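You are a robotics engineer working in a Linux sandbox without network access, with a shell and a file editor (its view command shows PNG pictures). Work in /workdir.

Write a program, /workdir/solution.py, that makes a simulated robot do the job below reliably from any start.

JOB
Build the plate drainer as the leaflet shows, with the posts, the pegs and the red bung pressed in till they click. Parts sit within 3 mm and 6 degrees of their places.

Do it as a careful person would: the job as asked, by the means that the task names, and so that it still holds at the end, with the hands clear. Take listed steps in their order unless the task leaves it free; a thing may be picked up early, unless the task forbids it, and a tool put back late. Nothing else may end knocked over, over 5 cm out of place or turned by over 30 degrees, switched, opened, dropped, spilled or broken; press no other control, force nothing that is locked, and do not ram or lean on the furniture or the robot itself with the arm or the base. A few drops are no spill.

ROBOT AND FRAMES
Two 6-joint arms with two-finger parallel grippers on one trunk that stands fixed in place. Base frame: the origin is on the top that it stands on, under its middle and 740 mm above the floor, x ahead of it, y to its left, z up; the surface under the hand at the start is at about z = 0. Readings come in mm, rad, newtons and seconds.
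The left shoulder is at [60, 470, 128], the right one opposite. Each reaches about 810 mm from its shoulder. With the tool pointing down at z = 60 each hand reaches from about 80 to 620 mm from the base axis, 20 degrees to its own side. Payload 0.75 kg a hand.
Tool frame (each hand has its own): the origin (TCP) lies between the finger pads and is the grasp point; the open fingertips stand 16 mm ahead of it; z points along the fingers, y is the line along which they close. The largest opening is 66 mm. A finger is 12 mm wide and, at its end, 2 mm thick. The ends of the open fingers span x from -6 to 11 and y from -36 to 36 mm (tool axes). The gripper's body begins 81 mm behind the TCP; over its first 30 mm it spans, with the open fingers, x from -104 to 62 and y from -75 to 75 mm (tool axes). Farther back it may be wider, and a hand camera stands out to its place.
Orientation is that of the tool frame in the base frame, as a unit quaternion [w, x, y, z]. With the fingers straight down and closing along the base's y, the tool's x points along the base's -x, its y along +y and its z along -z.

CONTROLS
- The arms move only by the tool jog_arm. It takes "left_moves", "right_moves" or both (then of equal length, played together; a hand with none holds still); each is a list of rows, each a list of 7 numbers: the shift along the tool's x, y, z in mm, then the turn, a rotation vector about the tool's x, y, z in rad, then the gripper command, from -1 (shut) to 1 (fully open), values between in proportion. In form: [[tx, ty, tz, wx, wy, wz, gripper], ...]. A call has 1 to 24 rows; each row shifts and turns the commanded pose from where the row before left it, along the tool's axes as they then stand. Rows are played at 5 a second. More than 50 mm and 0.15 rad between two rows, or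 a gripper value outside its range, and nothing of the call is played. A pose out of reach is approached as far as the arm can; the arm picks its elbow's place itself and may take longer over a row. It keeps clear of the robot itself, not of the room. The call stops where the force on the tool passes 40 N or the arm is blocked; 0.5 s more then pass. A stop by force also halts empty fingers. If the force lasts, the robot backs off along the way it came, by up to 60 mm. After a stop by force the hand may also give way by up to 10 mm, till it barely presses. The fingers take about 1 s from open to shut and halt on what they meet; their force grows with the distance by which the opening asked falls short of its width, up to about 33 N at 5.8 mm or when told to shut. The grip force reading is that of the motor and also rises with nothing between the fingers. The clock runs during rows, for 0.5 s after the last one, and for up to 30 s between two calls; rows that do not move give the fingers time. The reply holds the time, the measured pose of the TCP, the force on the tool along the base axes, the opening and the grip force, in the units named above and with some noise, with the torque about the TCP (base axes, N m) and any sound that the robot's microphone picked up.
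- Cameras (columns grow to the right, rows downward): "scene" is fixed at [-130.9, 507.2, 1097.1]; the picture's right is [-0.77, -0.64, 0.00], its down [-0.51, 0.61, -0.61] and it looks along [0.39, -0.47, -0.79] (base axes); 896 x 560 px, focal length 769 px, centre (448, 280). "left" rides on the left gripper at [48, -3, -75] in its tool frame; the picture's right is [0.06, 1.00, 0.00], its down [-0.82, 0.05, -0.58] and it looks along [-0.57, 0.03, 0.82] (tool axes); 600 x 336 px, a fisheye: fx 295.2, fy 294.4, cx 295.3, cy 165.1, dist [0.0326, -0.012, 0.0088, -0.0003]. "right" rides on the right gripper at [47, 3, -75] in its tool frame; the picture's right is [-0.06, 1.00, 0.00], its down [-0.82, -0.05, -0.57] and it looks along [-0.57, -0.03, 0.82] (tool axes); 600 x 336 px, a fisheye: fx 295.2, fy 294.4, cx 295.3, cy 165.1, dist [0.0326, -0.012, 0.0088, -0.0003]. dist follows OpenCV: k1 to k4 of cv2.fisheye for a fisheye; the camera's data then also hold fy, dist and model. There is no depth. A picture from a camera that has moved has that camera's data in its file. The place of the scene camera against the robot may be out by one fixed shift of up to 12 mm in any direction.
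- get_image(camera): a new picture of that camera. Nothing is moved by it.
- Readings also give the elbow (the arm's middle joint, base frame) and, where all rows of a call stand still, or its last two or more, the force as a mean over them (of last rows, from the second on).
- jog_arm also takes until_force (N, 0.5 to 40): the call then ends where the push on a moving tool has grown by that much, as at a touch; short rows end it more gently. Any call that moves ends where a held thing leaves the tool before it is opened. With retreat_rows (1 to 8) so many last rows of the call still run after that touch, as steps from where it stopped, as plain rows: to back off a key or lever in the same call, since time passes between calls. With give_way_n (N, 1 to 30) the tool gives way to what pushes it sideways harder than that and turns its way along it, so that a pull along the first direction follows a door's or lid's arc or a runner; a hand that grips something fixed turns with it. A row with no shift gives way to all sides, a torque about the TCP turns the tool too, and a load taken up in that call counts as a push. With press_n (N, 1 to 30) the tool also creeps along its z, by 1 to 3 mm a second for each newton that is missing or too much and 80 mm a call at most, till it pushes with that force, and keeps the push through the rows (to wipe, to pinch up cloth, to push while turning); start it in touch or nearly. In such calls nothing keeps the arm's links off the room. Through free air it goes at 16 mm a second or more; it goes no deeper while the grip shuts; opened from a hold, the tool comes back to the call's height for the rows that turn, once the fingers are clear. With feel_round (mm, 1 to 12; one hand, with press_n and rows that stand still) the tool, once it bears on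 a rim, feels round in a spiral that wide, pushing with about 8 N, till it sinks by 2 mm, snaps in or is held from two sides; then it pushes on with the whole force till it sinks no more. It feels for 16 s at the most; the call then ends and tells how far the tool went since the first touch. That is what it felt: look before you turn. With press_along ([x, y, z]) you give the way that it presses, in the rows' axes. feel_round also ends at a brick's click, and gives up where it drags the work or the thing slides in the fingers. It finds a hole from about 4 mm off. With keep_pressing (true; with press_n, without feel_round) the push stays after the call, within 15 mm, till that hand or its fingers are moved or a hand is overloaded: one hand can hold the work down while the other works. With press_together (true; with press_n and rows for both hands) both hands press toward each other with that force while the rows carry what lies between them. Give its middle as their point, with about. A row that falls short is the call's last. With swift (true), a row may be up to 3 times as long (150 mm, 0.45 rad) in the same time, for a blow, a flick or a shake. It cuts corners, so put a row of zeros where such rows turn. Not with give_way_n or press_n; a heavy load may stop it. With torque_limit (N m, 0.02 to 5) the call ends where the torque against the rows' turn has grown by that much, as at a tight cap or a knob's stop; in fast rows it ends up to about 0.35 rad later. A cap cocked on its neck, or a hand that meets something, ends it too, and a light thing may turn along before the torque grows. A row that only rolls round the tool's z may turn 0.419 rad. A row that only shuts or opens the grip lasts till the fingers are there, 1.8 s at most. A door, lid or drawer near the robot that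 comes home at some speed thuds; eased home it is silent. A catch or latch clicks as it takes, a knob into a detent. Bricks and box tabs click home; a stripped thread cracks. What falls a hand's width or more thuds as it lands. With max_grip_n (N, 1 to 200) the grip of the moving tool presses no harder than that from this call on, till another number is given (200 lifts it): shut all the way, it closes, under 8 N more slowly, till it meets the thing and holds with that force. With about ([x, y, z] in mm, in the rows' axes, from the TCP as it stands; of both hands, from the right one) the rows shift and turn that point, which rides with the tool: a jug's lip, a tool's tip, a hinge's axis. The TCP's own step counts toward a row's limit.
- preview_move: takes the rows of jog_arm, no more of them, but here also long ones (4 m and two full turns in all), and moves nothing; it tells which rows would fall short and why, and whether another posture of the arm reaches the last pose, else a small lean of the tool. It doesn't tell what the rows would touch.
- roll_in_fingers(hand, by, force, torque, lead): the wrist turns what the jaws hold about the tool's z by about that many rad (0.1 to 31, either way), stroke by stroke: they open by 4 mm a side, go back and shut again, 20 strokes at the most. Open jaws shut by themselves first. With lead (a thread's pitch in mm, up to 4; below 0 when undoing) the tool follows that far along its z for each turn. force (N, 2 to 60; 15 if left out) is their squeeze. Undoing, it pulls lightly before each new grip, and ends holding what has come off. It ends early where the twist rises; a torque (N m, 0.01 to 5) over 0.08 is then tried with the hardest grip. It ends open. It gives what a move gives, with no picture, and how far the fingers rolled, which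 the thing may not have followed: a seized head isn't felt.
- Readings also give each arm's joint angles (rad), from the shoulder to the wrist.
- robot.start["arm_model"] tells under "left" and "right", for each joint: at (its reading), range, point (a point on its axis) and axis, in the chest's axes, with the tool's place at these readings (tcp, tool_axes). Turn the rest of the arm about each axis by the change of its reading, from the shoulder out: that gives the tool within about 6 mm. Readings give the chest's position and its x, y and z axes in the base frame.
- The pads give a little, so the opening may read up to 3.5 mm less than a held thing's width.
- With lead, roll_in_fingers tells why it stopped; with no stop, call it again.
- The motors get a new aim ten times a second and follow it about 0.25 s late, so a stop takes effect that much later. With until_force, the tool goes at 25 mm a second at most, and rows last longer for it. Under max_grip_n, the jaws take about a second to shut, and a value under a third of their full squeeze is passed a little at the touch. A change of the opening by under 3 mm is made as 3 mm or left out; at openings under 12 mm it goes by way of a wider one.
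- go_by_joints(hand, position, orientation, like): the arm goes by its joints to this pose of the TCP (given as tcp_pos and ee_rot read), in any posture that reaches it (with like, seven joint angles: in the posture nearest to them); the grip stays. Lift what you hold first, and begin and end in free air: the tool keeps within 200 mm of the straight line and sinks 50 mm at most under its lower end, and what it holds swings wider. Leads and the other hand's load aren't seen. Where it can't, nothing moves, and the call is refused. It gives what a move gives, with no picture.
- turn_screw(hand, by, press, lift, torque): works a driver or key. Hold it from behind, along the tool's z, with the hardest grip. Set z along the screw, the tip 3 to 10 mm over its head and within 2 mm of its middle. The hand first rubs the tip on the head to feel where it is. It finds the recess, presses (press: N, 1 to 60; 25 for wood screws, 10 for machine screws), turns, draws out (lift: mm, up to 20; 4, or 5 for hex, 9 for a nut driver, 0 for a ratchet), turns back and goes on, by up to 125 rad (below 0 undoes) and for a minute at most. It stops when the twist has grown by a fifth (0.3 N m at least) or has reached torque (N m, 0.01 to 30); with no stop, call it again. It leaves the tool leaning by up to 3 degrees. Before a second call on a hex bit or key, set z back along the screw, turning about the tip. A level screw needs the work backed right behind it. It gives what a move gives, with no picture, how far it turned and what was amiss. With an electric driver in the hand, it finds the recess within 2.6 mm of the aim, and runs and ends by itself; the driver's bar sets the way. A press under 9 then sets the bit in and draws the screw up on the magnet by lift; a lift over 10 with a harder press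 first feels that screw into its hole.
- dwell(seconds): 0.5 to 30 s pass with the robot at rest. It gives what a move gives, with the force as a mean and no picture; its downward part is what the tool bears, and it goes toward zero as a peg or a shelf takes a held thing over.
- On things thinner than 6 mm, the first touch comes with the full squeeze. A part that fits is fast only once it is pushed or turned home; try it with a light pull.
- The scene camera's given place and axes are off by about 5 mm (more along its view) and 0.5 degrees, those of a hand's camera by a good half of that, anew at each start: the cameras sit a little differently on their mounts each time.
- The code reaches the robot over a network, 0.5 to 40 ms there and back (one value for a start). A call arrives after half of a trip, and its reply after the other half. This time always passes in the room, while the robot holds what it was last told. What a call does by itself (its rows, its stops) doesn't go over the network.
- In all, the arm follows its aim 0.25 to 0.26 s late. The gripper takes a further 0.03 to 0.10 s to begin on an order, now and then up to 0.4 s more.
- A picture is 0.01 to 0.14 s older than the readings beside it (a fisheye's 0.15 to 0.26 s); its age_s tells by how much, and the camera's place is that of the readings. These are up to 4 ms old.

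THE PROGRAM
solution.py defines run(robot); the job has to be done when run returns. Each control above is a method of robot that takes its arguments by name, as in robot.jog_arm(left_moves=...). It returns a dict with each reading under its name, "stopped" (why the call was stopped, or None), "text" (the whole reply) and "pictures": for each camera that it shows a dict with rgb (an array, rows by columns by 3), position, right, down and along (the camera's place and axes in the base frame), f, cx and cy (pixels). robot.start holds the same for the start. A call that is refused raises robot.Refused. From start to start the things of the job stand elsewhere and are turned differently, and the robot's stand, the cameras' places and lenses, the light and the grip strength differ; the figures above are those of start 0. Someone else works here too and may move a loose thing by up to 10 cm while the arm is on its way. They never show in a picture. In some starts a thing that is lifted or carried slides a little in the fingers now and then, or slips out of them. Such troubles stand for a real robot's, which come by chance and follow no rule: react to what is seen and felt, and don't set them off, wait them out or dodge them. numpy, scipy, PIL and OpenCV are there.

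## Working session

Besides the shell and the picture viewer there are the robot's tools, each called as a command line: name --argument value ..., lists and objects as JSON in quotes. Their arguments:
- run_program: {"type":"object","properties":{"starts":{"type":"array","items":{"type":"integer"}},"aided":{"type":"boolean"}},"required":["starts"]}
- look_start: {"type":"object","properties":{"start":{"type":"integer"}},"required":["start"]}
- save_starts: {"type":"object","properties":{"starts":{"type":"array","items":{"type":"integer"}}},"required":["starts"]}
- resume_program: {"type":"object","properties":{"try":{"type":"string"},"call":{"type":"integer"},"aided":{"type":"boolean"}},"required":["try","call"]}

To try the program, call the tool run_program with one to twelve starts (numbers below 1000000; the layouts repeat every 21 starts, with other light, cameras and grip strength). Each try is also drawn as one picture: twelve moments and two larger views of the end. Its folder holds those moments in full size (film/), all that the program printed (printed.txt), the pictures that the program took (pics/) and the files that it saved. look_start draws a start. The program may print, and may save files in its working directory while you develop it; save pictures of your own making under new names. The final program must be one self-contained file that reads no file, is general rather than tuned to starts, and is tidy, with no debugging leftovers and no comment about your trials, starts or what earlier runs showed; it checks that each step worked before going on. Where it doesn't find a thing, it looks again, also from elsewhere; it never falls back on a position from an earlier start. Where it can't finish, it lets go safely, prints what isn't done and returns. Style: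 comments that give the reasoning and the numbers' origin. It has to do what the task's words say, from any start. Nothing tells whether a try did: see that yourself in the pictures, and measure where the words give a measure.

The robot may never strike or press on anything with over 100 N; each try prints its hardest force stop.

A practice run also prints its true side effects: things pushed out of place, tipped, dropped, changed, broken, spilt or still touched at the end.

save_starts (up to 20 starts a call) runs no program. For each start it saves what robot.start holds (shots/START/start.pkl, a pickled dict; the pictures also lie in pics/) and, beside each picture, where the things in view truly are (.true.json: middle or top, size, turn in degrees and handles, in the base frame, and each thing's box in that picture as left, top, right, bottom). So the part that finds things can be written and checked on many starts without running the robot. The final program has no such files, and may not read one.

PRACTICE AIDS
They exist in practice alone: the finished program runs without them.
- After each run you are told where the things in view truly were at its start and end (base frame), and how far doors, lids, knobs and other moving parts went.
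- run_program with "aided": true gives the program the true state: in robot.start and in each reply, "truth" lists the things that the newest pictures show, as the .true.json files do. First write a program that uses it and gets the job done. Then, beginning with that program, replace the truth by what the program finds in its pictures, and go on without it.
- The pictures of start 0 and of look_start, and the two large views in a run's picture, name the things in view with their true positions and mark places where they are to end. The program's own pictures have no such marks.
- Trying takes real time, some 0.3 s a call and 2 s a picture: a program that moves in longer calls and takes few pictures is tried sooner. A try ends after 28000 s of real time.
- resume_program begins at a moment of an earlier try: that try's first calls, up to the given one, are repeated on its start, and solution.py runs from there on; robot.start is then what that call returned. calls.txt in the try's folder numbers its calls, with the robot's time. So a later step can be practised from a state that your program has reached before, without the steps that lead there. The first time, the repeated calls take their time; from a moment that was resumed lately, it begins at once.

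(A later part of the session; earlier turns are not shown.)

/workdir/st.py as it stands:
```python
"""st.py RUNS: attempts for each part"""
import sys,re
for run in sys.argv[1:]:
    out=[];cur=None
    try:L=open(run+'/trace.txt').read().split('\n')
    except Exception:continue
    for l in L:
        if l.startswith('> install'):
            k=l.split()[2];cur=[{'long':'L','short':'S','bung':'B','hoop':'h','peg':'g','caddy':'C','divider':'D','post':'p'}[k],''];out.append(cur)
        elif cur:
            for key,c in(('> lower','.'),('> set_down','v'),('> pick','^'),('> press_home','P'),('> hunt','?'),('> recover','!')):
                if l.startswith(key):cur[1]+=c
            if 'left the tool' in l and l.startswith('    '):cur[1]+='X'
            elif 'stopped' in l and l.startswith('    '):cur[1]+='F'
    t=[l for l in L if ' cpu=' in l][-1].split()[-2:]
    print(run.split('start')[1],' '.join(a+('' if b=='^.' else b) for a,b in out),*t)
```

```bash
cd /workdir; cat src/85_passing.py src/70_space.py
```

```text
# ---------------------------------------------------------------------------------------------
# Fetching: getting a part into a hand that can fit it, if need be by way of the other hand.
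# ---------------------------------------------------------------------------------------------

class Fetcher(Handler):
    def fetch(self, parts, seat):
        """Get the handiest of some like parts into a hold that is good for a seat. Returns it and its turn."""
        fittings = {arm: self.holds(arm, parts[0], seat.place, seat.depth + self.CLEAR, seat.kind.grasps)
                    for arm in self.arms}
        for _ in range(6):
            part = next((part for part in parts if part.holder in self.arms), None)
            if part is None:
                for lost in (part for part in parts if part.lost):
                    self.hunt(lost)
                self.pick(*self.choose(parts, fittings))
                continue
            turn = self.way_in(part, seat) if part.holder.grasp in seat.kind.grasps else None
            if turn is not None:
                return part, turn
            fittings[part.holder].pop(part.holder.grasp, None)
            self.pass_on(part, fittings)
        raise Trouble(f"the {seat.kind.name} can't be brought to its seat")

    def choose(self, parts, fittings):
        """Which arm is to take which part, and how: straight to its seat if that can be done."""
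        def options(grasps_of):
            found = [(cost + fittings[arm].get(grasp, (0,))[0], arm, part, grasp, turn) for arm in self.arms for part in parts
                     for grasp, (cost, turn) in self.holds(arm, part, part.place, self.rise(part), grasps_of(arm, part)).items()]
            return [option[1:] for option in sorted(found, key=lambda option: option[0])]

        for option in options(lambda arm, _: fittings[arm]):
            return option
        kind, tried = parts[0].kind, []
        for grasps_of in (lambda *_: kind.grasps + kind.offers), (lambda _, part: self.rescues(part)):
            for arm, part, grasp, turn in options(grasps_of)[:16]:
                tried.append((arm, part, grasp, turn))
                if self.passage(arm, part, grasp, inverse(grasp.tool), fittings):
                    return tried[-1]
        if not tried:
            raise Trouble(f"the {kind.name} is out of reach")
        return tried[0]

    @staticmethod
    def rescues(part):
        """Holds on a part that lies any way up: from above, and as deep as the table allows."""
        grasps = []
        for (point, way, width), turn in product(part.kind.pinches, part.kind.turns[:1 + (len(part.kind.turns) == 2)]):
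            place = part.place @ turn
            point, way = moved(place, point), place[:3, :3] @ way
            for across, pitch in product((way, -way), (0, 20, -20, 40, -40)) if abs(way[2]) < 0.6 else ():
                ahead = unit(np.cross(across, Z))
                frame = inverse(part.place) @ pose(point, np.c_[ahead, across, np.cross(ahead, across)])
                dip = 4.75 * abs(np.sin(pitch * DEG)) + (width + 12) / 2 * abs(way[2])
                depth = min(8, (point[2] - dip) / np.cos(pitch * DEG) - 0.5)
                grasp = Grasp((0, 0, 0), depth, width, pitch=pitch, cost=2 * abs(way[2]) - depth / 4, frame=frame)
                coming = np.vstack([moved_balls(grasp.tool @ shift(z=-back), load(grasp.opening)) for back in (0, 15, 30)])
                if depth > 0.8 and part.kind.shape.gap(coming, 2) > 1.5:
                    grasps.append(grasp)
        return grasps

    def passage(self, *hold):
        """A way to get a part from one hold into a fitting one, as a function that does it; or None."""
        return self.relay(*hold) or self.meeting(*hold)

    def pass_on(self, part, fittings):
        """Where there is no passage, the part is laid down in the open, to be taken anew."""
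        giver = part.holder
        self.park(self.other(giver))
        passage = self.passage(giver, part, giver.grasp, part.seat, fittings)
        passage() if passage else self.lay_down(part)

    @staticmethod
    def handy_spots(*arms):
        """(cost, x, y) all over the table. An arm works best some 400 mm from its shoulder."""
        return sorted((sum((np.hypot(*(arm.chain.points[0, :2] - (x, y))) - 400) ** 2 for arm in arms), x, y)
                      for x, y in product(range(150, 520, 30), range(-420, 330, 30)))

    def lay_down(self, part):
        """Leave the held part in the open: as upright as the arm can if it stands, else as flat."""
        arm, shape, attitudes = part.holder, part.kind.shape, []
        self.park(self.other(arm))
        space, in_hand = self.space(arm), load(arm.grasp.opening, part)
        for yaw, pitch, roll in product(range(-120, 121, 30), range(-30, 61, 15), (0, -30, 30)):
            tool = pose(axes=pointing(yaw, pitch, roll))
            balls, middle = moved_balls(tool, in_hand), moved(tool @ part.seat, shape.middle)
            tool = shift(-middle[0], -middle[1], 1 - (balls[:, 2] - balls[:, 3]).min()) @ tool
            height = moved(tool @ part.seat, shape.middle)[2]
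            attitudes.append((height / 50 + part.kind.stands * tilt(tool @ part.seat) + abs(roll) / 200, tool))
        spots = sorted(self.handy_spots(arm)[:150], key=lambda spot: -space.gap(np.array([[*spot[1:], 20, 0]]), shape.radius + 40))
        for (_, tool), (_, x, y) in product(sorted(attitudes, key=lambda attitude: attitude[0]), spots[:12]):
            tool = shift(x, y) @ tool
            if (space.gap(moved_balls(tool, in_hand), FAR) >= FAR and space.stretch(tool, shift(z=30) @ tool, in_hand)
                    and space.stretch(tool, tool @ shift(z=-STANDOFF), load(arm.grasp.opening))):
                return self.set_down(part, tool @ part.seat)
        raise Trouble(f"there is no room to lay the {part.kind.name} down")

    def relay(self, giver, part, grasp, seat, fittings):
        """A passage by a free place on the table, where the giver can stand the part and a fitting hold take it."""
        kind, space = part.kind, self.space(giver, part, other_angles=self.parking(self.other(giver)))
        yaws = np.arange(0, 2 * np.pi / len(kind.turns), 30 * DEG)
        places = [(far, taker, on_table(x, y, yaw)) for taker in self.arms if fittings[taker] and kind.stands
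                  for far, x, y in self.handy_spots(giver, taker) for yaw in yaws]
        free = ((taker, place) for _, taker, place in sorted(places, key=lambda place: place[0])
                if space.gap(moved_balls(place, kind.shape.balls), 26) > 25)
        found = []
        for taker, place in islice(free, 60):
            for cost, turn in space.visits(place, kind, grasp, seat, self.CLEAR + 10, 1):
                easiest = sorted(fittings[taker], key=fittings[taker].get)[:6]
                for other, (more, _) in self.holds(taker, part, place, self.CLEAR + 10, easiest).items():
                    found.append((cost + more + fittings[taker][other][0], place @ turn))
            if len(found) > 12:
                break
        return partial(self.set_down, part, min(found, key=lambda option: option[0])[1]) if found else None

    def hand_over(self, part, posture, grasp, turn):
        self.travel(part.holder, posture)
        self.pick(self.other(part.holder), part, grasp, turn)

    def meeting(self, giver, part, grasp, seat, fittings):
        """A passage through the air: the giver holds the part out, and the other hand takes it."""
        taker, pairs = self.other(giver), []
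        held = load(grasp.width)
        leaving = np.vstack([moved_balls(shift(z=-back), load(grasp.opening)) for back in (0, 15, 40)])
        for other, turn in product(fittings[taker], part.kind.turns):
            tool = seat @ turn @ other.tool         # the taker's, in the giver's frame
            coming = np.vstack([moved_balls(tool @ shift(z=-back), load(other.opening)) for back in (0, 15, 40)])
            room = min(Space.between(held, coming), Space.between(leaving, moved_balls(tool, load(other.width))))
            if room > 9:
                pairs.append((fittings[taker][other][0] + 20 / min(room, 25), other, turn, tool))
        options = []
        for cost, other, turn, tool in sorted(pairs, key=lambda pair: pair[0])[:4]:
            # Both hands come from above, evenly to either side of the plumb line.
            down = unit(Z + tool[:3, 2])
            upright = Rotation.align_vectors([-Z], [down])[0].as_matrix()
            for x, y, yaw in product((260, 340), (-50, 50), np.arange(12) * 30 * DEG):
                mine = on_table(x, y, yaw, 200) @ pose(axes=upright)
                postures = giver.posture(mine), taker.posture(mine @ tool)
                if giver.ease(postures[0]) > 0.05 and taker.ease(postures[1]) > 0.05:
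                    options.append((cost + sum(map(strain, postures)), mine, other, turn, tool))
        space = self.space(giver, part, other_angles=self.parking(taker))
        for _, mine, other, turn, tool in sorted(options, key=lambda option: option[0])[:12]:
            going = space.stretch(mine, mine @ shift(z=-STANDOFF), load(grasp.opening))
            if going and space.clearance(going[0], load(grasp.width, part, seat)) > FAR:
                theirs = self.space(taker, part, other_angles=going[0], other_gap=grasp.width)
                if theirs.stretch(mine @ tool, mine @ tool @ shift(z=-STANDOFF), load(other.opening)):
                    return partial(self.hand_over, part, going[0], other, turn)
        return None


# ---------------------------------------------------------------------------------------------
# Planning: postures and ways that keep an arm clear of everything known.
# ---------------------------------------------------------------------------------------------

FAR, NEAR = 16.0, 2.5       # clearances: for quick moves (the tool sags by up to 10 mm), for slow ones
STANDOFF = 60.0             # the hand comes straight at a part, and leaves it, over this distance


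def strain(angles):
    """How unhandy a posture is: a stretched arm and a straight or twisted wrist place badly."""
    return (2 * max(0.9 - angles[2], 0) + 2 * max(0.8 - angles[4], 0) + 0.4 * abs(angles[3])
            + max(abs(angles[5]) - 2.3, 0) + 2 * max(angles[2] - 2.4, 0))


def effort(a, b):
    return float(np.linalg.norm((a - b) * (1, 1, 1, 0.4, 0.5, 0.3)))


def load(opening, part=None, seat=None):
    """Balls, in the tool's frame, for the hand and what it holds."""
    balls = hand_balls(round(opening))
    return balls if part is None else np.vstack([balls, moved_balls(part.seat if seat is None else seat, part.kind.shape.balls)])


class Space:
    """A snapshot of what one arm has to keep clear of."""

    def __init__(self, arm, things, other_arm):
        self.arm, self.other_arm = arm, other_arm
        self.solids = [(thing.kind, inverse(thing.place)) for thing in things]
        bounds = np.array([thing.kind.shape.bounds for thing in things])
        self.middles = np.array([moved(thing.place, b.mean(0)) for thing, b in zip(things, bounds)])
        self.halves = np.array([abs(thing.place[:3, :3]) @ (b[1] - b[0]) / 2 for thing, b in zip(things, bounds)])

    @staticmethod
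    def between(a, b):
        return (cdist(a[:, :3], b[:, :3]) - a[:, 3:] - b[:, 3]).min()

    def gap(self, balls, least):
        """The distance from some balls to the nearest thing, or `least` if that is less."""
        outside = np.maximum(abs(balls[:, None, :3] - self.middles) - self.halves, 0)
        rough = (np.sqrt(dots(outside, outside)) - balls[:, 3:]).min(0)
        for (kind, back), distance in zip(self.solids, rough):
            if distance < least + kind.berth:
                least = kind.shape.gap(moved_balls(back, balls), least + kind.berth) - kind.berth
        return least

    def clearance(self, angles, in_hand, enough=60.0):
        balls = self.arm.balls(angles, in_hand)
        links, hand = balls[:-len(in_hand)], balls[-len(in_hand):]
        # Links are drawn generously, so the hand may come right up to those of its own arm.
        own = self.between(links[:-3], hand) + 20
        # Fingertips may graze the table when they take something off it.
        table = (balls[:, 2] - balls[:, 3]).min() + NEAR + 1
        return self.gap(balls, min(enough, own, table, self.between(balls, self.other_arm) - 6))

    def stretch(self, first, last, in_hand, seed=None):
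        """The postures at both ends of a straight move, and its clearance; None if it won't do."""
        count, path, least = int(np.linalg.norm(last[:3, 3] - first[:3, 3]) / 15) + 2, [seed], FAR
        for share in np.linspace(0, 1, count):
            path.append(self.arm.solve(blend(first, last, share), path[-1]))
            if self.arm.ease(path[-1]) < 0:
                return None
            least = min(least, self.clearance(path[-1], in_hand, least))
            if least < NEAR:
                return None
        return path[1], path[-1], least

    def room(self, angles, in_hand):
        """The clearance on a journey: small things on the table aren't charted, so the hand stays over them."""
        hand = moved_balls(self.arm.true_pose(angles), in_hand)
        return min(self.clearance(angles, in_hand), (hand[:, 2] - hand[:, 3]).min() - 25)

    def passable(self, a, b, in_hand, want):
        """Whether the joints may run straight from a to b; tight ends must widen out on the way."""
        ends = [self.room(angles, in_hand) - 1.5 for angles in (a, b)]
        probes = np.array([self.arm.balls(angles, in_hand)[:, :3] for angles in np.linspace(a, b, 5)])
        length = 4 * np.linalg.norm(np.diff(probes, axis=0), axis=2).max() + 1e-6
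        gone = 0.0
        while gone < length:
            need = min(want - 1.5, ends[0] + 0.1 * gone, ends[1] + 0.1 * (length - gone))
            spare = self.room(a + (b - a) * gone / length, in_hand) - need
            if spare < 0:
                return False
            gone += max(spare, 8)
        return True

    def route(self, goal, in_hand, want):
        """A way to a posture, or None. Ways grow from both ends till they meet: first through
        higher and drawn-in postures, then through random ones near those reached so far."""
        start, arm, random = self.arm.angles, self.arm, np.random.default_rng(0)
        if self.passable(start, goal, in_hand, want):
            return [goal]
        anchors, trees = [start, goal, (start + goal) / 2], ([[start]], [[goal]])
        vias = [arm.solve(shift(z=rise) @ arm.true_pose(q), q) for q in anchors for rise in (50, 110, 170)]
        vias += [q - np.array([0, lean, 0, 0, 0, 0]) for q in anchors for lean in (0.15, 0.35)]
        vias = sorted((q for q in vias if q is not None), key=lambda q: effort(start, q) + effort(q, goal))
        strays = (tree[random.integers(len(tree))][-1] + random.normal((0, -0.1, -0.1, 0, 0, 0), 0.25)
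                  for tree in trees * 150)
        for via in chain(vias, strays):
            if arm.ease(via) < 0 or self.room(via, in_hand) < want:
                continue
            for tree in trees:
                for way in sorted(tree, key=lambda way: effort(way[-1], via))[:3]:
                    if self.passable(way[-1], via, in_hand, want):
                        tree.append(way + [via])
                        break
            if all(tree[-1][-1] is via for tree in trees):
                return self.shortened(trees[0][-1] + trees[1][-1][-2::-1], in_hand, want)
        return None

    def shortened(self, way, in_hand, want):
        """A way's postures after its first, less those that can be cut out."""
        if len(way) == 1:
            return []
        skip = next((i for i in range(len(way) - 1, 1, -1) if self.passable(way[0], way[i], in_hand, want)), 1)
        return [way[skip]] + self.shortened(way[skip:], in_hand, want)

    def visits(self, frame, kind, grasp, seat, rise, count=5):
        """Ways to have a hand at a part that stands at `frame`: (cost, turn), the best first.

        The open hand must be able to come and go along its fingers, and the shut one to carry the
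        part, which has the pose `seat` in the hand, straight up or down over `rise`.
        """
        postures = [(self.arm.posture(frame @ turn @ inverse(seat)), turn) for turn in kind.turns]
        postures = sorted((p for p in postures if self.arm.ease(p[0]) > -0.25), key=lambda p: strain(p[0]))
        found, shut = [], load(grasp.width)
        for rough, turn in postures:
            tool = frame @ turn @ inverse(seat)
            coming = self.stretch(tool, tool @ shift(z=-STANDOFF), load(grasp.opening), rough)
            lifting = coming and self.stretch(tool, shift(z=rise) @ tool, shut, coming[0])
            if lifting:
                found.append((strain(coming[0]) + 4 / min(coming[2], lifting[2]), turn))
                if len(found) == count:
                    break
        return sorted(found, key=lambda visit: visit[0])
```

run_program --starts '[76,79,80,82,83,84,85,86]'

```text
start 76: the program ran to its end; ended at 1031 s after 809 calls; force stops 0; side effects: none; picture: runs/017_start76/film.png
truly, at the start (base frame, mm): drainer base middle [398.0, -159.0, 16.0], turned -83.0 degrees; plate hoop middle [313.0, 199.0, 52.0], turned -90.0 degrees; plate hoop middle [313.0, 169.0, 52.0], turned -90.0 degrees; plate hoop middle [313.0, 139.0, 52.0], turned -90.0 degrees; plate hoop middle [312.0, 109.0, 52.0], turned -90.0 degrees; plate hoop middle [312.0, 79.0, 52.0], turned -90.0 degrees; plate hoop middle [312.0, 49.0, 52.0], turned -90.0 degrees; spoon caddy middle [475.0, -406.0, 43.0], turned -172.0 degrees; caddy divider middle [313.0, 229.0, 81.0], turned 0.0 degrees; long rail middle [186.0, 33.0, 5.0], turned 78.0 degrees; short rail middle [461.0, 116.0, 5.0], turned -92.0 degrees; long rail middle [205.0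, -325.0, 5.0], turned -96.0 degrees; short rail middle [602.0, 137.0, 5.0], turned -12.0 degrees; drain bung middle [402.0, 116.0, 13.0], turned -135.0 degrees; corner post middle [292.0, -368.0, 60.0], turned -99.0 degrees; corner post middle [285.0, -412.0, 60.0], turned -99.0 degrees
truly, at the end (base frame, mm): drainer base middle [398.0, -159.0, 16.0], turned -83.0 degrees; plate hoop middle [402.0, -193.0, 56.0], turned -83.0 degrees; plate hoop middle [399.0, -167.0, 56.0], turned -84.0 degrees; plate hoop middle [395.0, -141.0, 56.0], turned -84.0 degrees; plate hoop middle [392.0, -115.0, 56.0], turned -84.0 degrees; plate hoop middle [390.0, -91.0, 56.0], turned -83.0 degrees; plate hoop middle [387.0, -63.0, 56.0], turned -84.0 degrees; spoon caddy middle [376.0, -251.0, 51.0], turned 97.0 degrees; caddy divider middle [376.0, -250.0, 61.0], turned 96.0 degrees; long rail middle [481.0, -150.0, 103.0], turned 96.0 degrees; short rail middle [382.0, -26.0, 113.0], turned 7.0 degrees; long rail middle [315.0, -169.0, 103.0], turned -84.0 degrees; short rail middle [413.0, -292.0, 113.0], turned 6.0 degrees; drain bung middle [383.0, -31.0, 22.0], turned -44.0 degrees; corner post middle [299.0, -35.0, 66.0], turned 97.0 degrees; corner post middle [496.0, -282.0, 66.0], turned 153.0 degrees
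real 2044 rss 178 cpu 89

start 79: the program ran to its end; ended at 1095 s after 898 calls; force stops 0; side effects: none; picture: runs/017_start79/film.png
truly, at the start (base frame, mm): drainer base middle [393.0, -195.0, 16.0], turned -93.0 degrees; plate hoop middle [356.0, 181.0, 52.0], turned -92.0 degrees; plate hoop middle [355.0, 151.0, 52.0], turned -92.0 degrees; plate hoop middle [353.0, 121.0, 52.0], turned -92.0 degrees; plate hoop middle [352.0, 91.0, 52.0], turned -92.0 degrees; plate hoop middle [351.0, 61.0, 52.0], turned -92.0 degrees; plate hoop middle [350.0, 31.0, 52.0], turned -92.0 degrees; spoon caddy middle [531.0, -538.0, 43.0], turned -114.0 degrees; caddy divider middle [357.0, 211.0, 81.0], turned -2.0 degrees; long rail middle [199.0, -5.0, 5.0], turned -84.0 degrees; short rail middle [448.0, 236.0, 5.0], turned 94.0 degrees; long rail middle [121.0, -195.0, 5.0], turned 100.0 degrees; short rail middle [629.0, 145.0, 5.0], turned 39.0 degrees; drain bung middle [234.0, 179.0, 13.0], turned 42.0 degrees; corner post middle [303.0, -429.0, 60.0], turned -89.0 degrees; corner post middle [304.0, -474.0, 60.0], turned -89.0 degrees
truly, at the end (base frame, mm): drainer base middle [392.0, -195.0, 16.0], turned -93.0 degrees; plate hoop middle [391.0, -229.0, 56.0], turned -93.0 degrees; plate hoop middle [392.0, -203.0, 56.0], turned -93.0 degrees; plate hoop middle [393.0, -177.0, 56.0], turned -93.0 degrees; plate hoop middle [394.0, -151.0, 56.0], turned -93.0 degrees; plate hoop middle [396.0, -125.0, 56.0], turned -93.0 degrees; plate hoop middle [397.0, -99.0, 56.0], turned -93.0 degrees; spoon caddy middle [355.0, -284.0, 51.0], turned -93.0 degrees; caddy divider middle [355.0, -285.0, 61.0], turned 87.0 degrees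; long rail middle [308.0, -190.0, 103.0], turned -93.0 degrees; short rail middle [398.0, -61.0, 113.0], turned -3.0 degrees; long rail middle [476.0, -200.0, 103.0], turned 87.0 degrees; short rail middle [385.0, -329.0, 113.0], turned 177.0 degrees; drain bung middle [399.0, -67.0, 22.0], turned -54.0 degrees; corner post middle [315.0, -57.0, 66.0], turned -3.0 degrees; corner post middle [483.0, -66.0, 66.0], turned -138.0 degrees
real 2167 rss 184 cpu 81

start 80: the program ran to its end; ended at 1022 s after 820 calls; force stops 0; side effects: none; picture: runs/017_start80/film.png
truly, at the start (base frame, mm): drainer base middle [371.0, -162.0, 16.0], turned -92.0 degrees; plate hoop middle [316.0, 196.0, 52.0], turned -88.0 degrees; plate hoop middle [317.0, 166.0, 52.0], turned -88.0 degrees; plate hoop middle [318.0, 136.0, 52.0], turned -88.0 degrees; plate hoop middle [319.0, 106.0, 52.0], turned -88.0 degrees; plate hoop middle [320.0, 76.0, 52.0], turned -88.0 degrees; plate hoop middle [321.0, 46.0, 52.0], turned -88.0 degrees; spoon caddy middle [458.0, -428.0, 43.0], turned -87.0 degrees; caddy divider middle [315.0, 226.0, 81.0], turned 2.0 degrees; long rail middle [113.0, -245.0, 5.0], turned 107.0 degrees; short rail middle [450.0, 157.0, 5.0], turned -87.0 degrees; long rail middle [217.0, -372.0, 5.0], turned -97.0 degrees; short rail middle [642.0, 155.0, 5.0], turned 144.0 degrees; drain bung middle [167.0, 114.0, 13.0], turned -1.0 degrees; corner post middle [282.0, -365.0, 60.0], turned -86.0 degrees; corner post middle [286.0, -410.0, 60.0], turned -86.0 degrees
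truly, at the end (base frame, mm): drainer base middle [371.0, -162.0, 16.0], turned -92.0 degrees; plate hoop middle [370.0, -196.0, 56.0], turned -92.0 degrees; plate hoop middle [370.0, -170.0, 56.0], turned -92.0 degrees; plate hoop middle [371.0, -144.0, 56.0], turned -92.0 degrees; plate hoop middle [372.0, -118.0, 56.0], turned -92.0 degrees; plate hoop middle [373.0, -92.0, 56.0], turned -92.0 degrees; plate hoop middle [374.0, -66.0, 56.0], turned -92.0 degrees; spoon caddy middle [336.0, -250.0, 51.0], turned -92.0 degrees; caddy divider middle [336.0, -250.0, 61.0], turned -92.0 degrees; long rail middle [287.0, -160.0, 103.0], turned 88.0 degrees; short rail middle [375.0, -28.0, 113.0], turned -1.0 degrees; long rail middle [455.0, -165.0, 103.0], turned -92.0 degrees; short rail middle [366.0, -295.0, 113.0], turned 178.0 degrees; drain bung middle [375.0, -34.0, 22.0], turned -28.0 degrees; corner post middle [450.0, -299.0, 66.0], turned -123.0 degrees; corner post middle [291.0, -25.0, 66.0], turned 43.0 degrees
real 1979 rss 182 cpu 82

start 82: the program ran to its end; ended at 1145 s after 943 calls; force stops 0; side effects: none; picture: runs/017_start82/film.png
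truly, at the start (base frame, mm): drainer base middle [409.0, -186.0, 16.0], turned -84.0 degrees; plate hoop middle [320.0, 204.0, 52.0], turned -91.0 degrees; plate hoop middle [320.0, 174.0, 52.0], turned -91.0 degrees; plate hoop middle [319.0, 144.0, 52.0], turned -91.0 degrees; plate hoop middle [319.0, 114.0, 52.0], turned -91.0 degrees; plate hoop middle [318.0, 84.0, 52.0], turned -91.0 degrees; plate hoop middle [318.0, 54.0, 52.0], turned -91.0 degrees; spoon caddy middle [461.0, -416.0, 43.0], turned 120.0 degrees; caddy divider middle [321.0, 234.0, 81.0], turned -1.0 degrees; long rail middle [143.0, -108.0, 5.0], turned -89.0 degrees; short rail middle [614.0, 184.0, 5.0], turned -71.0 degrees; long rail middle [216.0, -303.0, 5.0], turned -87.0 degrees; short rail middle [537.0, 148.0, 5.0], turned -95.0 degrees; drain bung middle [450.0, 93.0, 13.0], turned -154.0 degrees; corner post middle [276.0, -382.0, 60.0], turned -89.0 degrees; corner post middle [277.0, -427.0, 60.0], turned -89.0 degrees
truly, at the end (base frame, mm): drainer base middle [410.0, -187.0, 16.0], turned -85.0 degrees; plate hoop middle [413.0, -221.0, 56.0], turned -85.0 degrees; plate hoop middle [411.0, -195.0, 56.0], turned -85.0 degrees; plate hoop middle [408.0, -169.0, 56.0], turned -85.0 degrees; plate hoop middle [405.0, -143.0, 56.0], turned -85.0 degrees; plate hoop middle [403.0, -117.0, 56.0], turned -84.0 degrees; plate hoop middle [401.0, -92.0, 56.0], turned -85.0 degrees; spoon caddy middle [386.0, -280.0, 51.0], turned 95.0 degrees; caddy divider middle [387.0, -280.0, 61.0], turned 95.0 degrees; long rail middle [493.0, -180.0, 103.0], turned -85.0 degrees; short rail middle [422.0, -320.0, 113.0], turned 5.0 degrees; long rail middle [326.0, -194.0, 103.0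], turned -85.0 degrees; short rail middle [397.0, -54.0, 113.0], turned 5.0 degrees; drain bung middle [398.0, -60.0, 22.0], turned -159.0 degrees; corner post middle [506.0, -313.0, 66.0], turned -54.0 degrees; corner post middle [339.0, -328.0, 66.0], turned -40.0 degrees
Fitting a short rail: a way is out of the left arm's reach.
Fitting a short rail: the short rail did not come between the fingers.
real 2115 rss 178 cpu 91

start 83: the program ran to its end; ended at 1143 s after 902 calls; force stops 1, the hardest at 40 N; side effects: none; picture: runs/017_start83/film.png
truly, at the start (base frame, mm): drainer base middle [395.0, -194.0, 16.0], turned -89.0 degrees; plate hoop middle [352.0, 174.0, 52.0], turned -93.0 degrees; plate hoop middle [350.0, 144.0, 52.0], turned -93.0 degrees; plate hoop middle [349.0, 114.0, 52.0], turned -93.0 degrees; plate hoop middle [348.0, 84.0, 52.0], turned -93.0 degrees; plate hoop middle [346.0, 54.0, 52.0], turned -93.0 degrees; plate hoop middle [345.0, 24.0, 52.0], turned -93.0 degrees; spoon caddy middle [542.0, -516.0, 43.0], turned -4.0 degrees; caddy divider middle [353.0, 204.0, 81.0], turned -3.0 degrees; long rail middle [239.0, -109.0, 5.0], turned -96.0 degrees; short rail middle [454.0, 152.0, 5.0], turned -89.0 degrees; long rail middle [128.0, -127.0, 5.0], turned -109.0 degrees; short rail middle [622.0, 151.0, 5.0], turned 140.0 degrees; drain bung middle [148.0, 240.0, 13.0], turned -26.0 degrees; corner post middle [239.0, -400.0, 60.0], turned -87.0 degrees; corner post middle [242.0, -445.0, 60.0], turned -87.0 degrees
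truly, at the end (base frame, mm): drainer base middle [395.0, -196.0, 16.0], turned -89.0 degrees; plate hoop middle [396.0, -231.0, 56.0], turned -89.0 degrees; plate hoop middle [395.0, -204.0, 56.0], turned -89.0 degrees; plate hoop middle [395.0, -180.0, 56.0], turned -89.0 degrees; plate hoop middle [394.0, -151.0, 56.0], turned -89.0 degrees; plate hoop middle [394.0, -125.0, 56.0], turned -89.0 degrees; plate hoop middle [393.0, -100.0, 56.0], turned 92.0 degrees; spoon caddy middle [366.0, -286.0, 51.0], turned -89.0 degrees; caddy divider middle [366.0, -287.0, 61.0], turned 90.0 degrees; long rail middle [479.0, -195.0, 103.0], turned -89.0 degrees; short rail middle [392.0, -62.0, 113.0], turned 1.0 degrees; long rail middle [311.0, -198.0, 103.0], turned -89.0 degrees; short rail middle [397.0, -330.0, 113.0], turned -179.0 degrees; drain bung middle [393.0, -68.0, 22.0], turned 42.0 degrees; corner post middle [314.0, -332.0, 66.0], turned -31.0 degrees; corner post middle [482.0, -329.0, 66.0], turned 165.0 degrees
Fitting a bung: a way is out of the left arm's reach.
Fitting a hoop: the hoop does not sit right.
real 2290 rss 178 cpu 94

start 84: the program ran to its end; ended at 458 s after 337 calls; force stops 0; side effects: none; picture: runs/017_start84/film.png
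truly, at the start (base frame, mm): drainer base middle [411.0, -191.0, 16.0], turned -86.0 degrees; plate hoop middle [358.0, 159.0, 52.0], turned -92.0 degrees; plate hoop middle [357.0, 129.0, 52.0], turned -92.0 degrees; plate hoop middle [356.0, 100.0, 52.0], turned -92.0 degrees; plate hoop middle [355.0, 70.0, 52.0], turned -92.0 degrees; plate hoop middle [354.0, 40.0, 52.0], turned -92.0 degrees; plate hoop middle [353.0, 10.0, 52.0], turned -92.0 degrees; spoon caddy middle [456.0, -456.0, 43.0], turned -56.0 degrees; caddy divider middle [360.0, 189.0, 81.0], turned -2.0 degrees; long rail middle [153.0, -71.0, 5.0], turned 76.0 degrees; short rail middle [383.0, 251.0, 5.0], turned -6.0 degrees; long rail middle [226.0, -340.0, 5.0], turned -90.0 degrees; short rail middle [476.0, 90.0, 5.0], turned -91.0 degrees; drain bung middle [625.0, 109.0, 13.0], turned -159.0 degrees; corner post middle [279.0, -411.0, 60.0], turned -65.0 degrees; corner post middle [298.0, -452.0, 60.0], turned -65.0 degrees
truly, at the end (base frame, mm): drainer base middle [412.0, -192.0, 16.0], turned -86.0 degrees; plate hoop middle [358.0, 159.0, 52.0], turned -92.0 degrees; plate hoop middle [357.0, 129.0, 52.0], turned -92.0 degrees; plate hoop middle [356.0, 100.0, 52.0], turned -92.0 degrees; plate hoop middle [425.0, -149.0, 42.0], turned -100.0 degrees; plate hoop middle [407.0, -120.0, 56.0], turned -86.0 degrees; plate hoop middle [405.0, -96.0, 56.0], turned -86.0 degrees; spoon caddy middle [456.0, -456.0, 43.0], turned -56.0 degrees; caddy divider middle [359.0, 189.0, 81.0], turned -2.0 degrees; long rail middle [153.0, -71.0, 5.0], turned 76.0 degrees; short rail middle [383.0, 251.0, 5.0], turned -6.0 degrees; long rail middle [226.0, -340.0, 5.0], turned -90.0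 degrees; short rail middle [476.0, 90.0, 5.0], turned -91.0 degrees; drain bung middle [403.0, -64.0, 22.0], turned -150.0 degrees; corner post middle [279.0, -411.0, 60.0], turned -65.0 degrees; corner post middle [298.0, -452.0, 60.0], turned -65.0 degrees
Fitting a hoop: the hoop is not where it was seen.
Fitting a hoop: test: gave up.
Not done, since test: gave up. Still to be fitted: hoop (4), peg (2), caddy (1), divider (1), post (4), long rail (2), short rail (2).
real 959 rss 291 cpu 79

start 85: the program ran to its end; ended at 1043 s after 812 calls; force stops 0; side effects: none; picture: runs/017_start85/film.png
truly, at the start (base frame, mm): drainer base middle [404.0, -223.0, 16.0], turned -90.0 degrees; plate hoop middle [401.0, 131.0, 52.0], turned -110.0 degrees; plate hoop middle [391.0, 103.0, 52.0], turned -110.0 degrees; plate hoop middle [381.0, 75.0, 52.0], turned -110.0 degrees; plate hoop middle [370.0, 47.0, 52.0], turned -110.0 degrees; plate hoop middle [360.0, 19.0, 52.0], turned -110.0 degrees; plate hoop middle [350.0, -10.0, 52.0], turned -110.0 degrees; spoon caddy middle [451.0, -516.0, 43.0], turned -106.0 degrees; caddy divider middle [411.0, 160.0, 81.0], turned -20.0 degrees; long rail middle [135.0, -191.0, 5.0], turned 56.0 degrees; short rail middle [248.0, 49.0, 5.0], turned -95.0 degrees; long rail middle [316.0, -603.0, 5.0], turned -9.0 degrees; short rail middle [500.0, 77.0, 5.0], turned -88.0 degrees; drain bung middle [575.0, 170.0, 13.0], turned -70.0 degrees; corner post middle [206.0, -451.0, 60.0], turned -57.0 degrees; corner post middle [230.0, -489.0, 60.0], turned -57.0 degrees
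truly, at the end (base frame, mm): drainer base middle [404.0, -223.0, 16.0], turned -90.0 degrees; plate hoop middle [404.0, -257.0, 56.0], turned -90.0 degrees; plate hoop middle [404.0, -231.0, 56.0], turned -90.0 degrees; plate hoop middle [404.0, -205.0, 56.0], turned -90.0 degrees; plate hoop middle [403.0, -179.0, 56.0], turned -90.0 degrees; plate hoop middle [404.0, -153.0, 56.0], turned -90.0 degrees; plate hoop middle [403.0, -127.0, 56.0], turned 90.0 degrees; spoon caddy middle [372.0, -312.0, 51.0], turned -91.0 degrees; caddy divider middle [372.0, -312.0, 61.0], turned -91.0 degrees; long rail middle [487.0, -223.0, 103.0], turned -90.0 degrees; short rail middle [403.0, -89.0, 113.0], turned -180.0 degrees; long rail middle [319.0, -223.0, 103.0], turned -90.0 degrees; short rail middle [404.0, -357.0, 113.0], turned -180.0 degrees; drain bung middle [403.0, -95.0, 22.0], turned -111.0 degrees; corner post middle [320.0, -357.0, 66.0], turned -15.0 degrees; corner post middle [488.0, -357.0, 66.0], turned -58.0 degrees
real 2025 rss 182 cpu 86

start 86: the program ran to its end; ended at 1055 s after 819 calls; force stops 0; side effects: none; picture: runs/017_start86/film.png
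truly, at the start (base frame, mm): drainer base middle [410.0, -184.0, 16.0], turned -90.0 degrees; plate hoop middle [342.0, 186.0, 52.0], turned -84.0 degrees; plate hoop middle [345.0, 156.0, 52.0], turned -84.0 degrees; plate hoop middle [348.0, 126.0, 52.0], turned -84.0 degrees; plate hoop middle [351.0, 96.0, 52.0], turned -84.0 degrees; plate hoop middle [354.0, 66.0, 52.0], turned -84.0 degrees; plate hoop middle [357.0, 36.0, 52.0], turned -84.0 degrees; spoon caddy middle [458.0, -514.0, 43.0], turned 180.0 degrees; caddy divider middle [339.0, 216.0, 81.0], turned 6.0 degrees; long rail middle [228.0, 126.0, 5.0], turned 98.0 degrees; short rail middle [440.0, 156.0, 5.0], turned -89.0 degrees; long rail middle [208.0, -228.0, 5.0], turned 79.0 degrees; short rail middle [495.0, 173.0, 5.0], turned -85.0 degrees; drain bung middle [117.0, -61.0, 13.0], turned -78.0 degrees; corner post middle [260.0, -424.0, 60.0], turned -95.0 degrees; corner post middle [257.0, -469.0, 60.0], turned -95.0 degrees
truly, at the end (base frame, mm): drainer base middle [409.0, -186.0, 16.0], turned -90.0 degrees; plate hoop middle [409.0, -219.0, 56.0], turned -90.0 degrees; plate hoop middle [409.0, -193.0, 56.0], turned -90.0 degrees; plate hoop middle [409.0, -168.0, 56.0], turned -90.0 degrees; plate hoop middle [408.0, -142.0, 56.0], turned -90.0 degrees; plate hoop middle [409.0, -116.0, 56.0], turned -89.0 degrees; plate hoop middle [408.0, -88.0, 56.0], turned -90.0 degrees; spoon caddy middle [378.0, -277.0, 51.0], turned -90.0 degrees; caddy divider middle [378.0, -277.0, 61.0], turned 90.0 degrees; long rail middle [326.0, -186.0, 103.0], turned 90.0 degrees; short rail middle [411.0, -319.0, 113.0], turned 0.0 degrees; long rail middle [494.0, -185.0, 103.0],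 turned -90.0 degrees; short rail middle [407.0, -51.0, 113.0], turned 0.0 degrees; drain bung middle [408.0, -58.0, 22.0], turned 40.0 degrees; corner post middle [324.0, -52.0, 66.0], turned -135.0 degrees; corner post middle [326.0, -320.0, 66.0], turned -44.0 degrees
Fitting a caddy: the right arm stopped in row 6 (right hand): the held thing left the tool; the commanded pose is now the measured one.
real 2011 rss 291 cpu 90
```

```bash
cd /workdir; python3 st.py 017; cat tr.py; python3 tr.py 017_start84 3 | cut -c1-220 | head -120
```

```text
"""tr.py RUN k [k2..]: compact trace of the k-th install (0-based)"""
import sys,re
L=open(sys.argv[1]+'/trace.txt').read().split('\n');c=-1;ks=set(map(int,sys.argv[2:]))
for l in L:
    if l.startswith('> install'):c+=1
    if c in ks:
        l=re.sub(r' t=[\d.]+ cpu=\d+','',l);l=re.sub(r' gap [\d.]+ lag.*?\]','',l);l=re.sub(r'\s+',' ',l).replace('[ ','[').replace(' ]',']')
        print(l[:150])Traceback (most recent call last):
  File "/workdir/tr.py", line 3, in <module>
    L=open(sys.argv[1]+'/trace.txt').read().split('\n');c=-1;ks=set(map(int,sys.argv[2:]))
      ~~~~^^^^^^^^^^^^^^^^^^^^^^^^^^
FileNotFoundError: [Errno 2] No such file or directory: '017_start84/trace.txt'
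```

View /workdir/runs/017_start84/film.png

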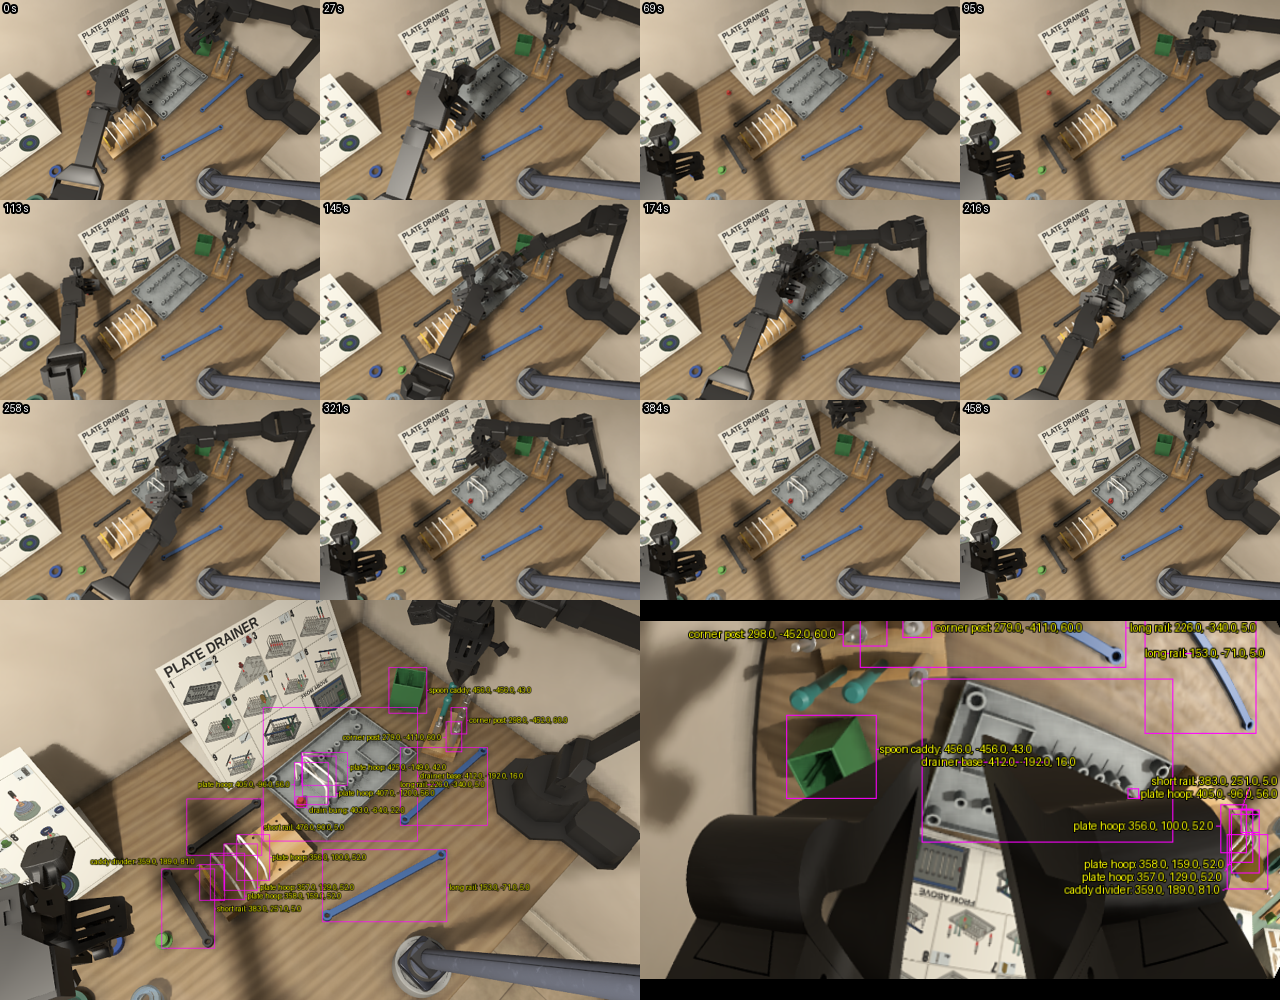

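```bash
cd /workdir; python3 st.py runs/017*; python3 tr.py runs/017_start84 3 | cut -c1-170 | head -150
```

```text
76 B h h h h h^.. h^... g g C D^^. p p p p L L S S^v^. t=1025.0 cpu=88
79 B h h h h^... h h g^... g C D^^...... p p p^.. p L L S S^v^. t=1089.4 cpu=80
80 B h h h h h h g^.. g^.. C^... D^^. p p p p L L S S^v^. t=1016.6 cpu=81
82 B h h^.... h h h h^.... g g C^.. D^^. p p p p L L S^v^.!^. S^!^v^. t=1139.9 cpu=91
83 B^.F.!v^. h h h^.!^. h h h g g C D^^... p p p p L L S S^v^. t=1138.5 cpu=94
84 B h h h^...!?! t=453.4 cpu=79
85 B h h h h h h g g^.. C D^^. p p p p L L^v^. S S^v^. t=1037.2 cpu=85
86 B h h^... h h h h g g C^X!?^. D^^. p p p p L L S S^v^. t=1049.9 cpu=90
> install hoop #160
> pick right hoop grasp[11] #160
> reach_for right hoop grasp[11] #161
 [163] r stand n=491 s=0.67 [2.1 0.5 0.] [0. -0. -0.1] 
 [163] r hoop n=101 s=0.67 [0.1 0.1 0.2] [-0. -0. -0.1] 
< reach_for [0.61 -0.64 -1.02 0. 0. -0.]
> fit hoop hoop #172
> watch hoop #173
< watch [1.29 0.42 1.31 -0.51 0.81 0.82]
 [175] l base n=705 s=0.52 [-0.2 -0.8 -0.5] [-0.2 0. 0.3] 
 [176] r base n=528 s=0.72 [1.9 1.1 0.2] [-0. -0.2 -0.4] 
 [175] l hoop n=74 s=0.65 [-2.5 0.8 -0.1] [-0.4 1.8 0.3] 
 [176] r hoop n=87 s=0.50 [-0.4 -0.4 0.1] [-0.7 0.3 0.4] 
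> lower hoop hoop -1.5 #177
 177 [0.5 -0.1 12.9 0.9 -0.1 12.8] F [0.9 -0.1 3.2] 
 178 [-0.1 -0.2 7.4 -0.1 -0.2 7.2] F [1.5 0.7 2.5] 
 179 [0.1 0. 5.4 -0.1 0. 5.3] F [1.4 1.7 3.4] 
 180 [-0. 0.5 0.6 0.1 0.5 0.7] F [1.1 1.5 3.3] 
 181 [-0.8 0.5 -1. -0.7 0.5 -1.3] F [-2.6 -0.8 0.4] 
 182 [0.9 -0.2 -1.3 1. -0.2 -1.1] F [-0.6 -1. 4.8] 
 183 [6. -1.4 -2.1 6.1 -1.4 -1.2] F [-3.3 -0.9 10.9] 
< lower [0.96 -0.16 24.]
 [186] l base n=713 s=0.51 [-0.8 -0.8 -0.3] [-0.1 0. 0.2] 
 [187] r base n=498 s=0.71 [1.2 1.1 0.5] [0. -0.1 -0.3] 
 [186] l hoop n=79 s=0.72 [2.3 5.6 -0.7] [2.7 -1.3 1.2] 
 [187] r hoop n=86 s=0.36 [1.3 0.2 -0.1] [0.3 -0.6 0.7] REJECTED
 [190] l base n=708 s=0.52 [-0.7 -0.7 -0.1] [-0.1 0. 0.2] 
 [191] r base n=542 s=0.73 [1. 0.7 0.3] [-0. -0.1 -0.3] 
 [190] l hoop n=75 s=0.65 [0.7 0.8 -0.1] [0.4 -0.5 0.1] 
 [191] r hoop n=88 s=0.42 [0.5 -0.5 -0.2] [0.4 -0.1 0.5] REJECTED
> lower hoop hoop -1.5 #192
 192 [-1. 0.5 8.1 -0.9 0.5 7.] F [1.3 1.3 3.4] 
 193 [-1.5 -0.9 5.8 -1.2 -0.9 5.1] F [1.2 0.4 3.2] 
 194 [-0.4 -0.8 4.7 -0.8 -0.8 4.2] F [0.4 -0.1 2.9] 
 195 [-0.4 -0.1 1.9 -0.9 -0.1 1.6] F [2.8 1.5 2.8] 
 196 [0.4 0.7 1.9 0.9 0.7 1.4] F [-3.8 -2.2 -0.8] 
 197 [-0.1 0.7 0.9 0.3 0.7 0.3] F [2.4 2.6 1.8] 
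 198 [-0.9 0.2 -1.2 -1. 0.2 -1.7] F [2.6 1.4 3.3] 
 199 [-0.6 -0.3 -2.3 -0.9 -0.3 -2.6] F [2. 1.3 2.7] 
 200 [-0.6 -1.1 -9.8 -0.8 -1.1 -9.6] F [0.4 0. 3.] 
 201 [0.1 -1.2 -16.2 0.2 -1.2 -16.3] F [1.6 0.3 3.5] 
 202 [-0.2 -0.6 -21.3 0.1 -0.6 -21.5] F [1.7 0. 3.3] 
 203 [1.5 -1.4 -23.3 0.6 -1.4 -23.2] F [2. 1.6 5.9] 
< lower [1.03 -1.39 0.72]
> press right 12 0.02388139931668154 #204
 204 [-2.6 -1. -3.8 -0.4 0.3 0.1] F [2.5 1.7 8.7] 
 205 [-2.2 -0.5 -4.1 -0.2 0.3 0.4] F [-1.1 -1. 3.4] 
> shows_in hoop hoop 4 #206
 [206] l base n=692 s=0.50 [-0.5 -0.4 -0.] [-0. 0. 0.2] 
 [207] r base n=460 s=0.72 [0.6 0.6 0.1] [-0. -0.1 -0.2] 
 [206] l hoop n=87 s=0.55 [-6.4 7.4 1.4] [4.2 3.9 0.3] 
 [207] r hoop n=79 s=0.34 [0.8 0.8 -0.5] [0.2 -0.7 0.2] REJECTED
< shows_in False
 [210] l base n=701 s=0.51 [-0.5 -0.4 0.1] [-0.1 0. 0.1] 
 [211] r base n=530 s=0.72 [0.5 0.5 0.2] [-0. -0.1 -0.2] 
 [210] l hoop n=89 s=0.54 [-0.6 -1.6 0.2] [-0.9 0.4 -0.4] 
 [211] r hoop n=86 s=0.41 [-0.4 -0.7 -0.5] [-0.2 -0.2 0.5] REJECTED
 [214] l base n=706 s=0.53 [-0.4 -0.3 -0.] [-0.1 0. 0.1] 
 [215] r base n=512 s=0.75 [0.8 0.1 -0.] [-0.1 -0.1 -0.2] 
 [214] l hoop n=73 s=0.59 [-0.9 -1.2 0.2] [-0.4 0.6 -0.1] 
 [215] r hoop n=87 s=0.36 [0.1 0.2 -0.4] [0.2 -0.2 0.1] REJECTED
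> lower hoop hoop -1.5 #216
 216 [-0.2 0.3 10.9 0.3 0.3 10.9] F [-1.1 -1. 2.3] 
 217 [0.9 -0.1 8. 0.8 -0.1 7.8] F [1.1 1.2 2.7] 
 218 [0.5 0.1 6.7 0.5 0.1 6.4] F [0.4 1.4 3.] 
 219 [-1.3 0.3 4.7 -1.3 0.3 4.5] F [0.6 0.3 3.] 
 220 [-0.1 -0.3 2.4 0.1 -0.3 2.5] F [-0.4 0. 4.2] 
 221 [1. 1.3 0.3 0.7 1.3 -0.3] F [0.6 1.1 3.5] 
 222 [-0.2 0.1 -2.5 -0. 0.1 -2.4] F [1.1 1.3 2.9] 
 223 [-0.3 -0.2 -4.2 -0.3 -0.2 -4.] F [1.2 1.1 3.4] 
 224 [-0.2 -0.6 -10.1 0. -0.6 -9.8] F [0.7 0.7 4.] 
 225 [-0.7 -0.4 -15.9 -1.1 -0.4 -16.3] F [1.3 0.6 3.5] 
 226 [-1. -1.2 -20.4 -0.8 -1.2 -20.3] F [1.8 -1.1 3.2] 
 227 [1. -1.7 -23. 0.2 -1.7 -22.8] F [1.4 0.6 5.1] 
< lower [0.62 -1.71 1.09]
> press right 12 0.3853192374654413 #228
 228 [1.2 -1.6 -1.3 0.1 0.2 -0.4] F [0.5 -0.3 9.1] 
 229 [1.3 -1.5 -1.3 0.2 0.2 -0.3] F [2.8 0.9 4.5] 
> shows_in hoop hoop 4 #230
 [230] l base n=699 s=0.50 [-0.5 -0.2 0.1] [-0. 0. 0.1] 
 [231] r base n=424 s=0.75 [0.6 0.1 0.1] [-0.1 -0.1 -0.2] 
 [230] l hoop n=77 s=0.59 [0.3 2.5 0.5] [1.1 -0.2 0.6] 
 [231] r hoop n=74 s=0.43 [1.6 1.8 -0.4] [0.7 -1.2 0.4] REJECTED
< shows_in True
< fit False
> inspect hoop hoop #234
 [234] l base n=690 s=0.53 [-0.4 -0.3 0.2] [-0. 0. 0.1] 
 [235] r base n=509 s=0.72 [0.6 0.3 0.1] [-0. -0.1 -0.2] 
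 [234] l hoop n=91 s=0.17 [-0.3 0.5 -1.5] [-0.4 -0.1 0.3] REJECTED
 [235] r hoop n=101 s=0.36 [-0.2 0.5 1.2] [0.1 -0.4 0.3] REJECTED
> confirm hoop #236
 [238] r hoop n=86 s=0.36 [1.5 -0.8 -0.7] [-1.5 -0. 3.8] REJECTED
 [240] r hoop n=106 s=0.35 [-0.3 0.4 -0.8] [-2.5 -0.5 -0.4] REJECTED
 [242] r hoop n=59 s=0.35 [0.1 0.8 -0.3] [-0.2 0.2 -0.9] REJECTED
< confirm False
! inspect the hoop is not where it was seen
> recover #243
> hunt hoop #243
heaps [244, 246, 248, 250] 16
> rummage hoop #251
 [246] r hoop n=43 s=0.55 [1.5 -0.5 0.1] [-0.2 6.8 -6.1] 
 [248] r hoop n=46 s=0.51 [-1.1 3. 1.9] [6.7 0.5 -1.3] 
 [250] r hoop n=40 s=0.42 [0.2 -1.8 -1.] [-0.6 -0.1 0.1] REJECTED
 [244] r hoop n=56 s=0.30 [-0. -0.6 -0.3] [0.5 -0.1 0.2] REJECTED
< rummage True
> confirm hoop #251
 [252] r hoop n=50 s=0.36 [0.8 1.1 -0.3] [1.1 -0.2 0.5] REJECTED
 [254] r hoop n=32 s=0.38 [0.1 -0.6 -0.3] [0.4 -0.1 -0.] REJECTED
 [256] r hoop n=45 s=0.40 [0.9 1.4 -0.8] [1. -0.3 0.3] REJECTED
< confirm False
heaps [258, 260, 262, 264] 16
> rummage hoop #265
 [264] r hoop n=100 s=0.53 [8.2 -0.4 -3.2] [-2.7 -7.2 -10.5] 
 [262] r hoop n=99 s=0.12 [0.2 0.2 -0.7] [0.2 0.3 0.4] REJECTED
 [258] r hoop n=33 s=0.25 [1. -0.3 -2.9] [0.3 0.2 0.7] REJECTED
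 [260] r hoop n=35 s=0.24 [-0. -0.2 -1.3] [0.1 0.2 0.1] REJECTED
 [262] r hoop n=103 s=0.42 [11.9 16.9 0.1] [5.7 -1.4 0.] REJECTED
 [258] r hoop n=114 s=0.34 [4.2 0.4 2.2] [-3.5 -2.4 -1.2] REJECTED
 [260] r hoop n=75 s=0.28 [1.7 2.6 0.3] [0.3 -1. -1.5] REJECTED
 [264] r hoop n=119 s=0.23 [1.6 -3.4 -0.2] [0.3 -0.6 -1.] REJECTED
 [262] r hoop n=122 s=0.42 [-4.3 -5.2 -3.8] [-6.3 2. -1.1] REJECTED
 [258] r hoop n=71 s=0.44 [0. -4.6 -1.3] [-3.5 0.2 0.2] REJECTED
 [260] r hoop n=58 s=0.36 [-0.6 0.4 0.2] [2.6 -1.3 -1.4] REJECTED
 [264] r hoop n=86 s=0.26 [-6.5 -0.5 3.3] [-0. 7. -0.8] REJECTED
< rummage False
> find hoop #265
< find False
heaps [266, 268, 270, 272] 16
> rummage hoop #273
 [268] r hoop n=91 s=0.66 [25.9 -7.7 2.4] [-11. -18.2 -10.9] 
 [272] r hoop n=68 s=0.44 [0.7 -1.5 0.8] [0.2 0.1 0.1] REJECTED
 [266] r hoop n=100 s=0.35 [0.1 0.4 -0.4] [0.1 -0.1 -0.2] REJECTED
 [270] r hoop n=100 s=0.23 [0.4 -2.2 0.8] [0.2 -0. -0.] REJECTED
 [268] r hoop n=100 s=0.71 [-6.9 -5.1 -0.8] [-1.9 19.2 9.5] 
 [266] r hoop n=111 s=0.29 [0.1 0.6 0.4] [-0.4 -0. -0.1] REJECTED
 [270] r hoop n=96 s=0.20 [0.5 1.2 -2.8] [-1.4 0. 0.] REJECTED
 [272] r hoop n=62 s=0.71 [0.7 -1.1 0.5] [-1.4 0.5 0.4] 
< rummage True
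> confirm hoop #273
 [274] r hoop n=49 s=0.29 [0.2 0.2 -0.3] [-0.2 -0.1 -0.3] REJECTED
 [276] r hoop n=118 s=0.20 [0.2 2. -1.5] [0.9 -0.1 0.] REJECTED
 [278] r hoop n=113 s=0.25 [-0.1 0.8 -0.9] [0.4 0.1 0.1] REJECTED
< confirm False
heaps [280, 282, 284, 286] 16
> rummage hoop #287
 [284] r hoop n=65 s=0.60 [5.9 -4.5 0.9] [-2. 1.8 -4.4] 
 [282] r hoop n=35 s=0.44 [1.3 -4. -7.5] [-0.3 0.4 -0.1] REJECTED
 [286] r hoop n=63 s=0.40 [0.4 0.7 2.1] [-1.4 0.5 -0.3] REJECTED
 [284] r hoop n=40 s=0.59 [-1.9 -1. 0.9] [-0.4 -1.2 -3.2] 
 [282] r hoop n=29 s=0.38 [-1.1 4.2 0.2] [0.5 -0. -0.9] REJECTED
```

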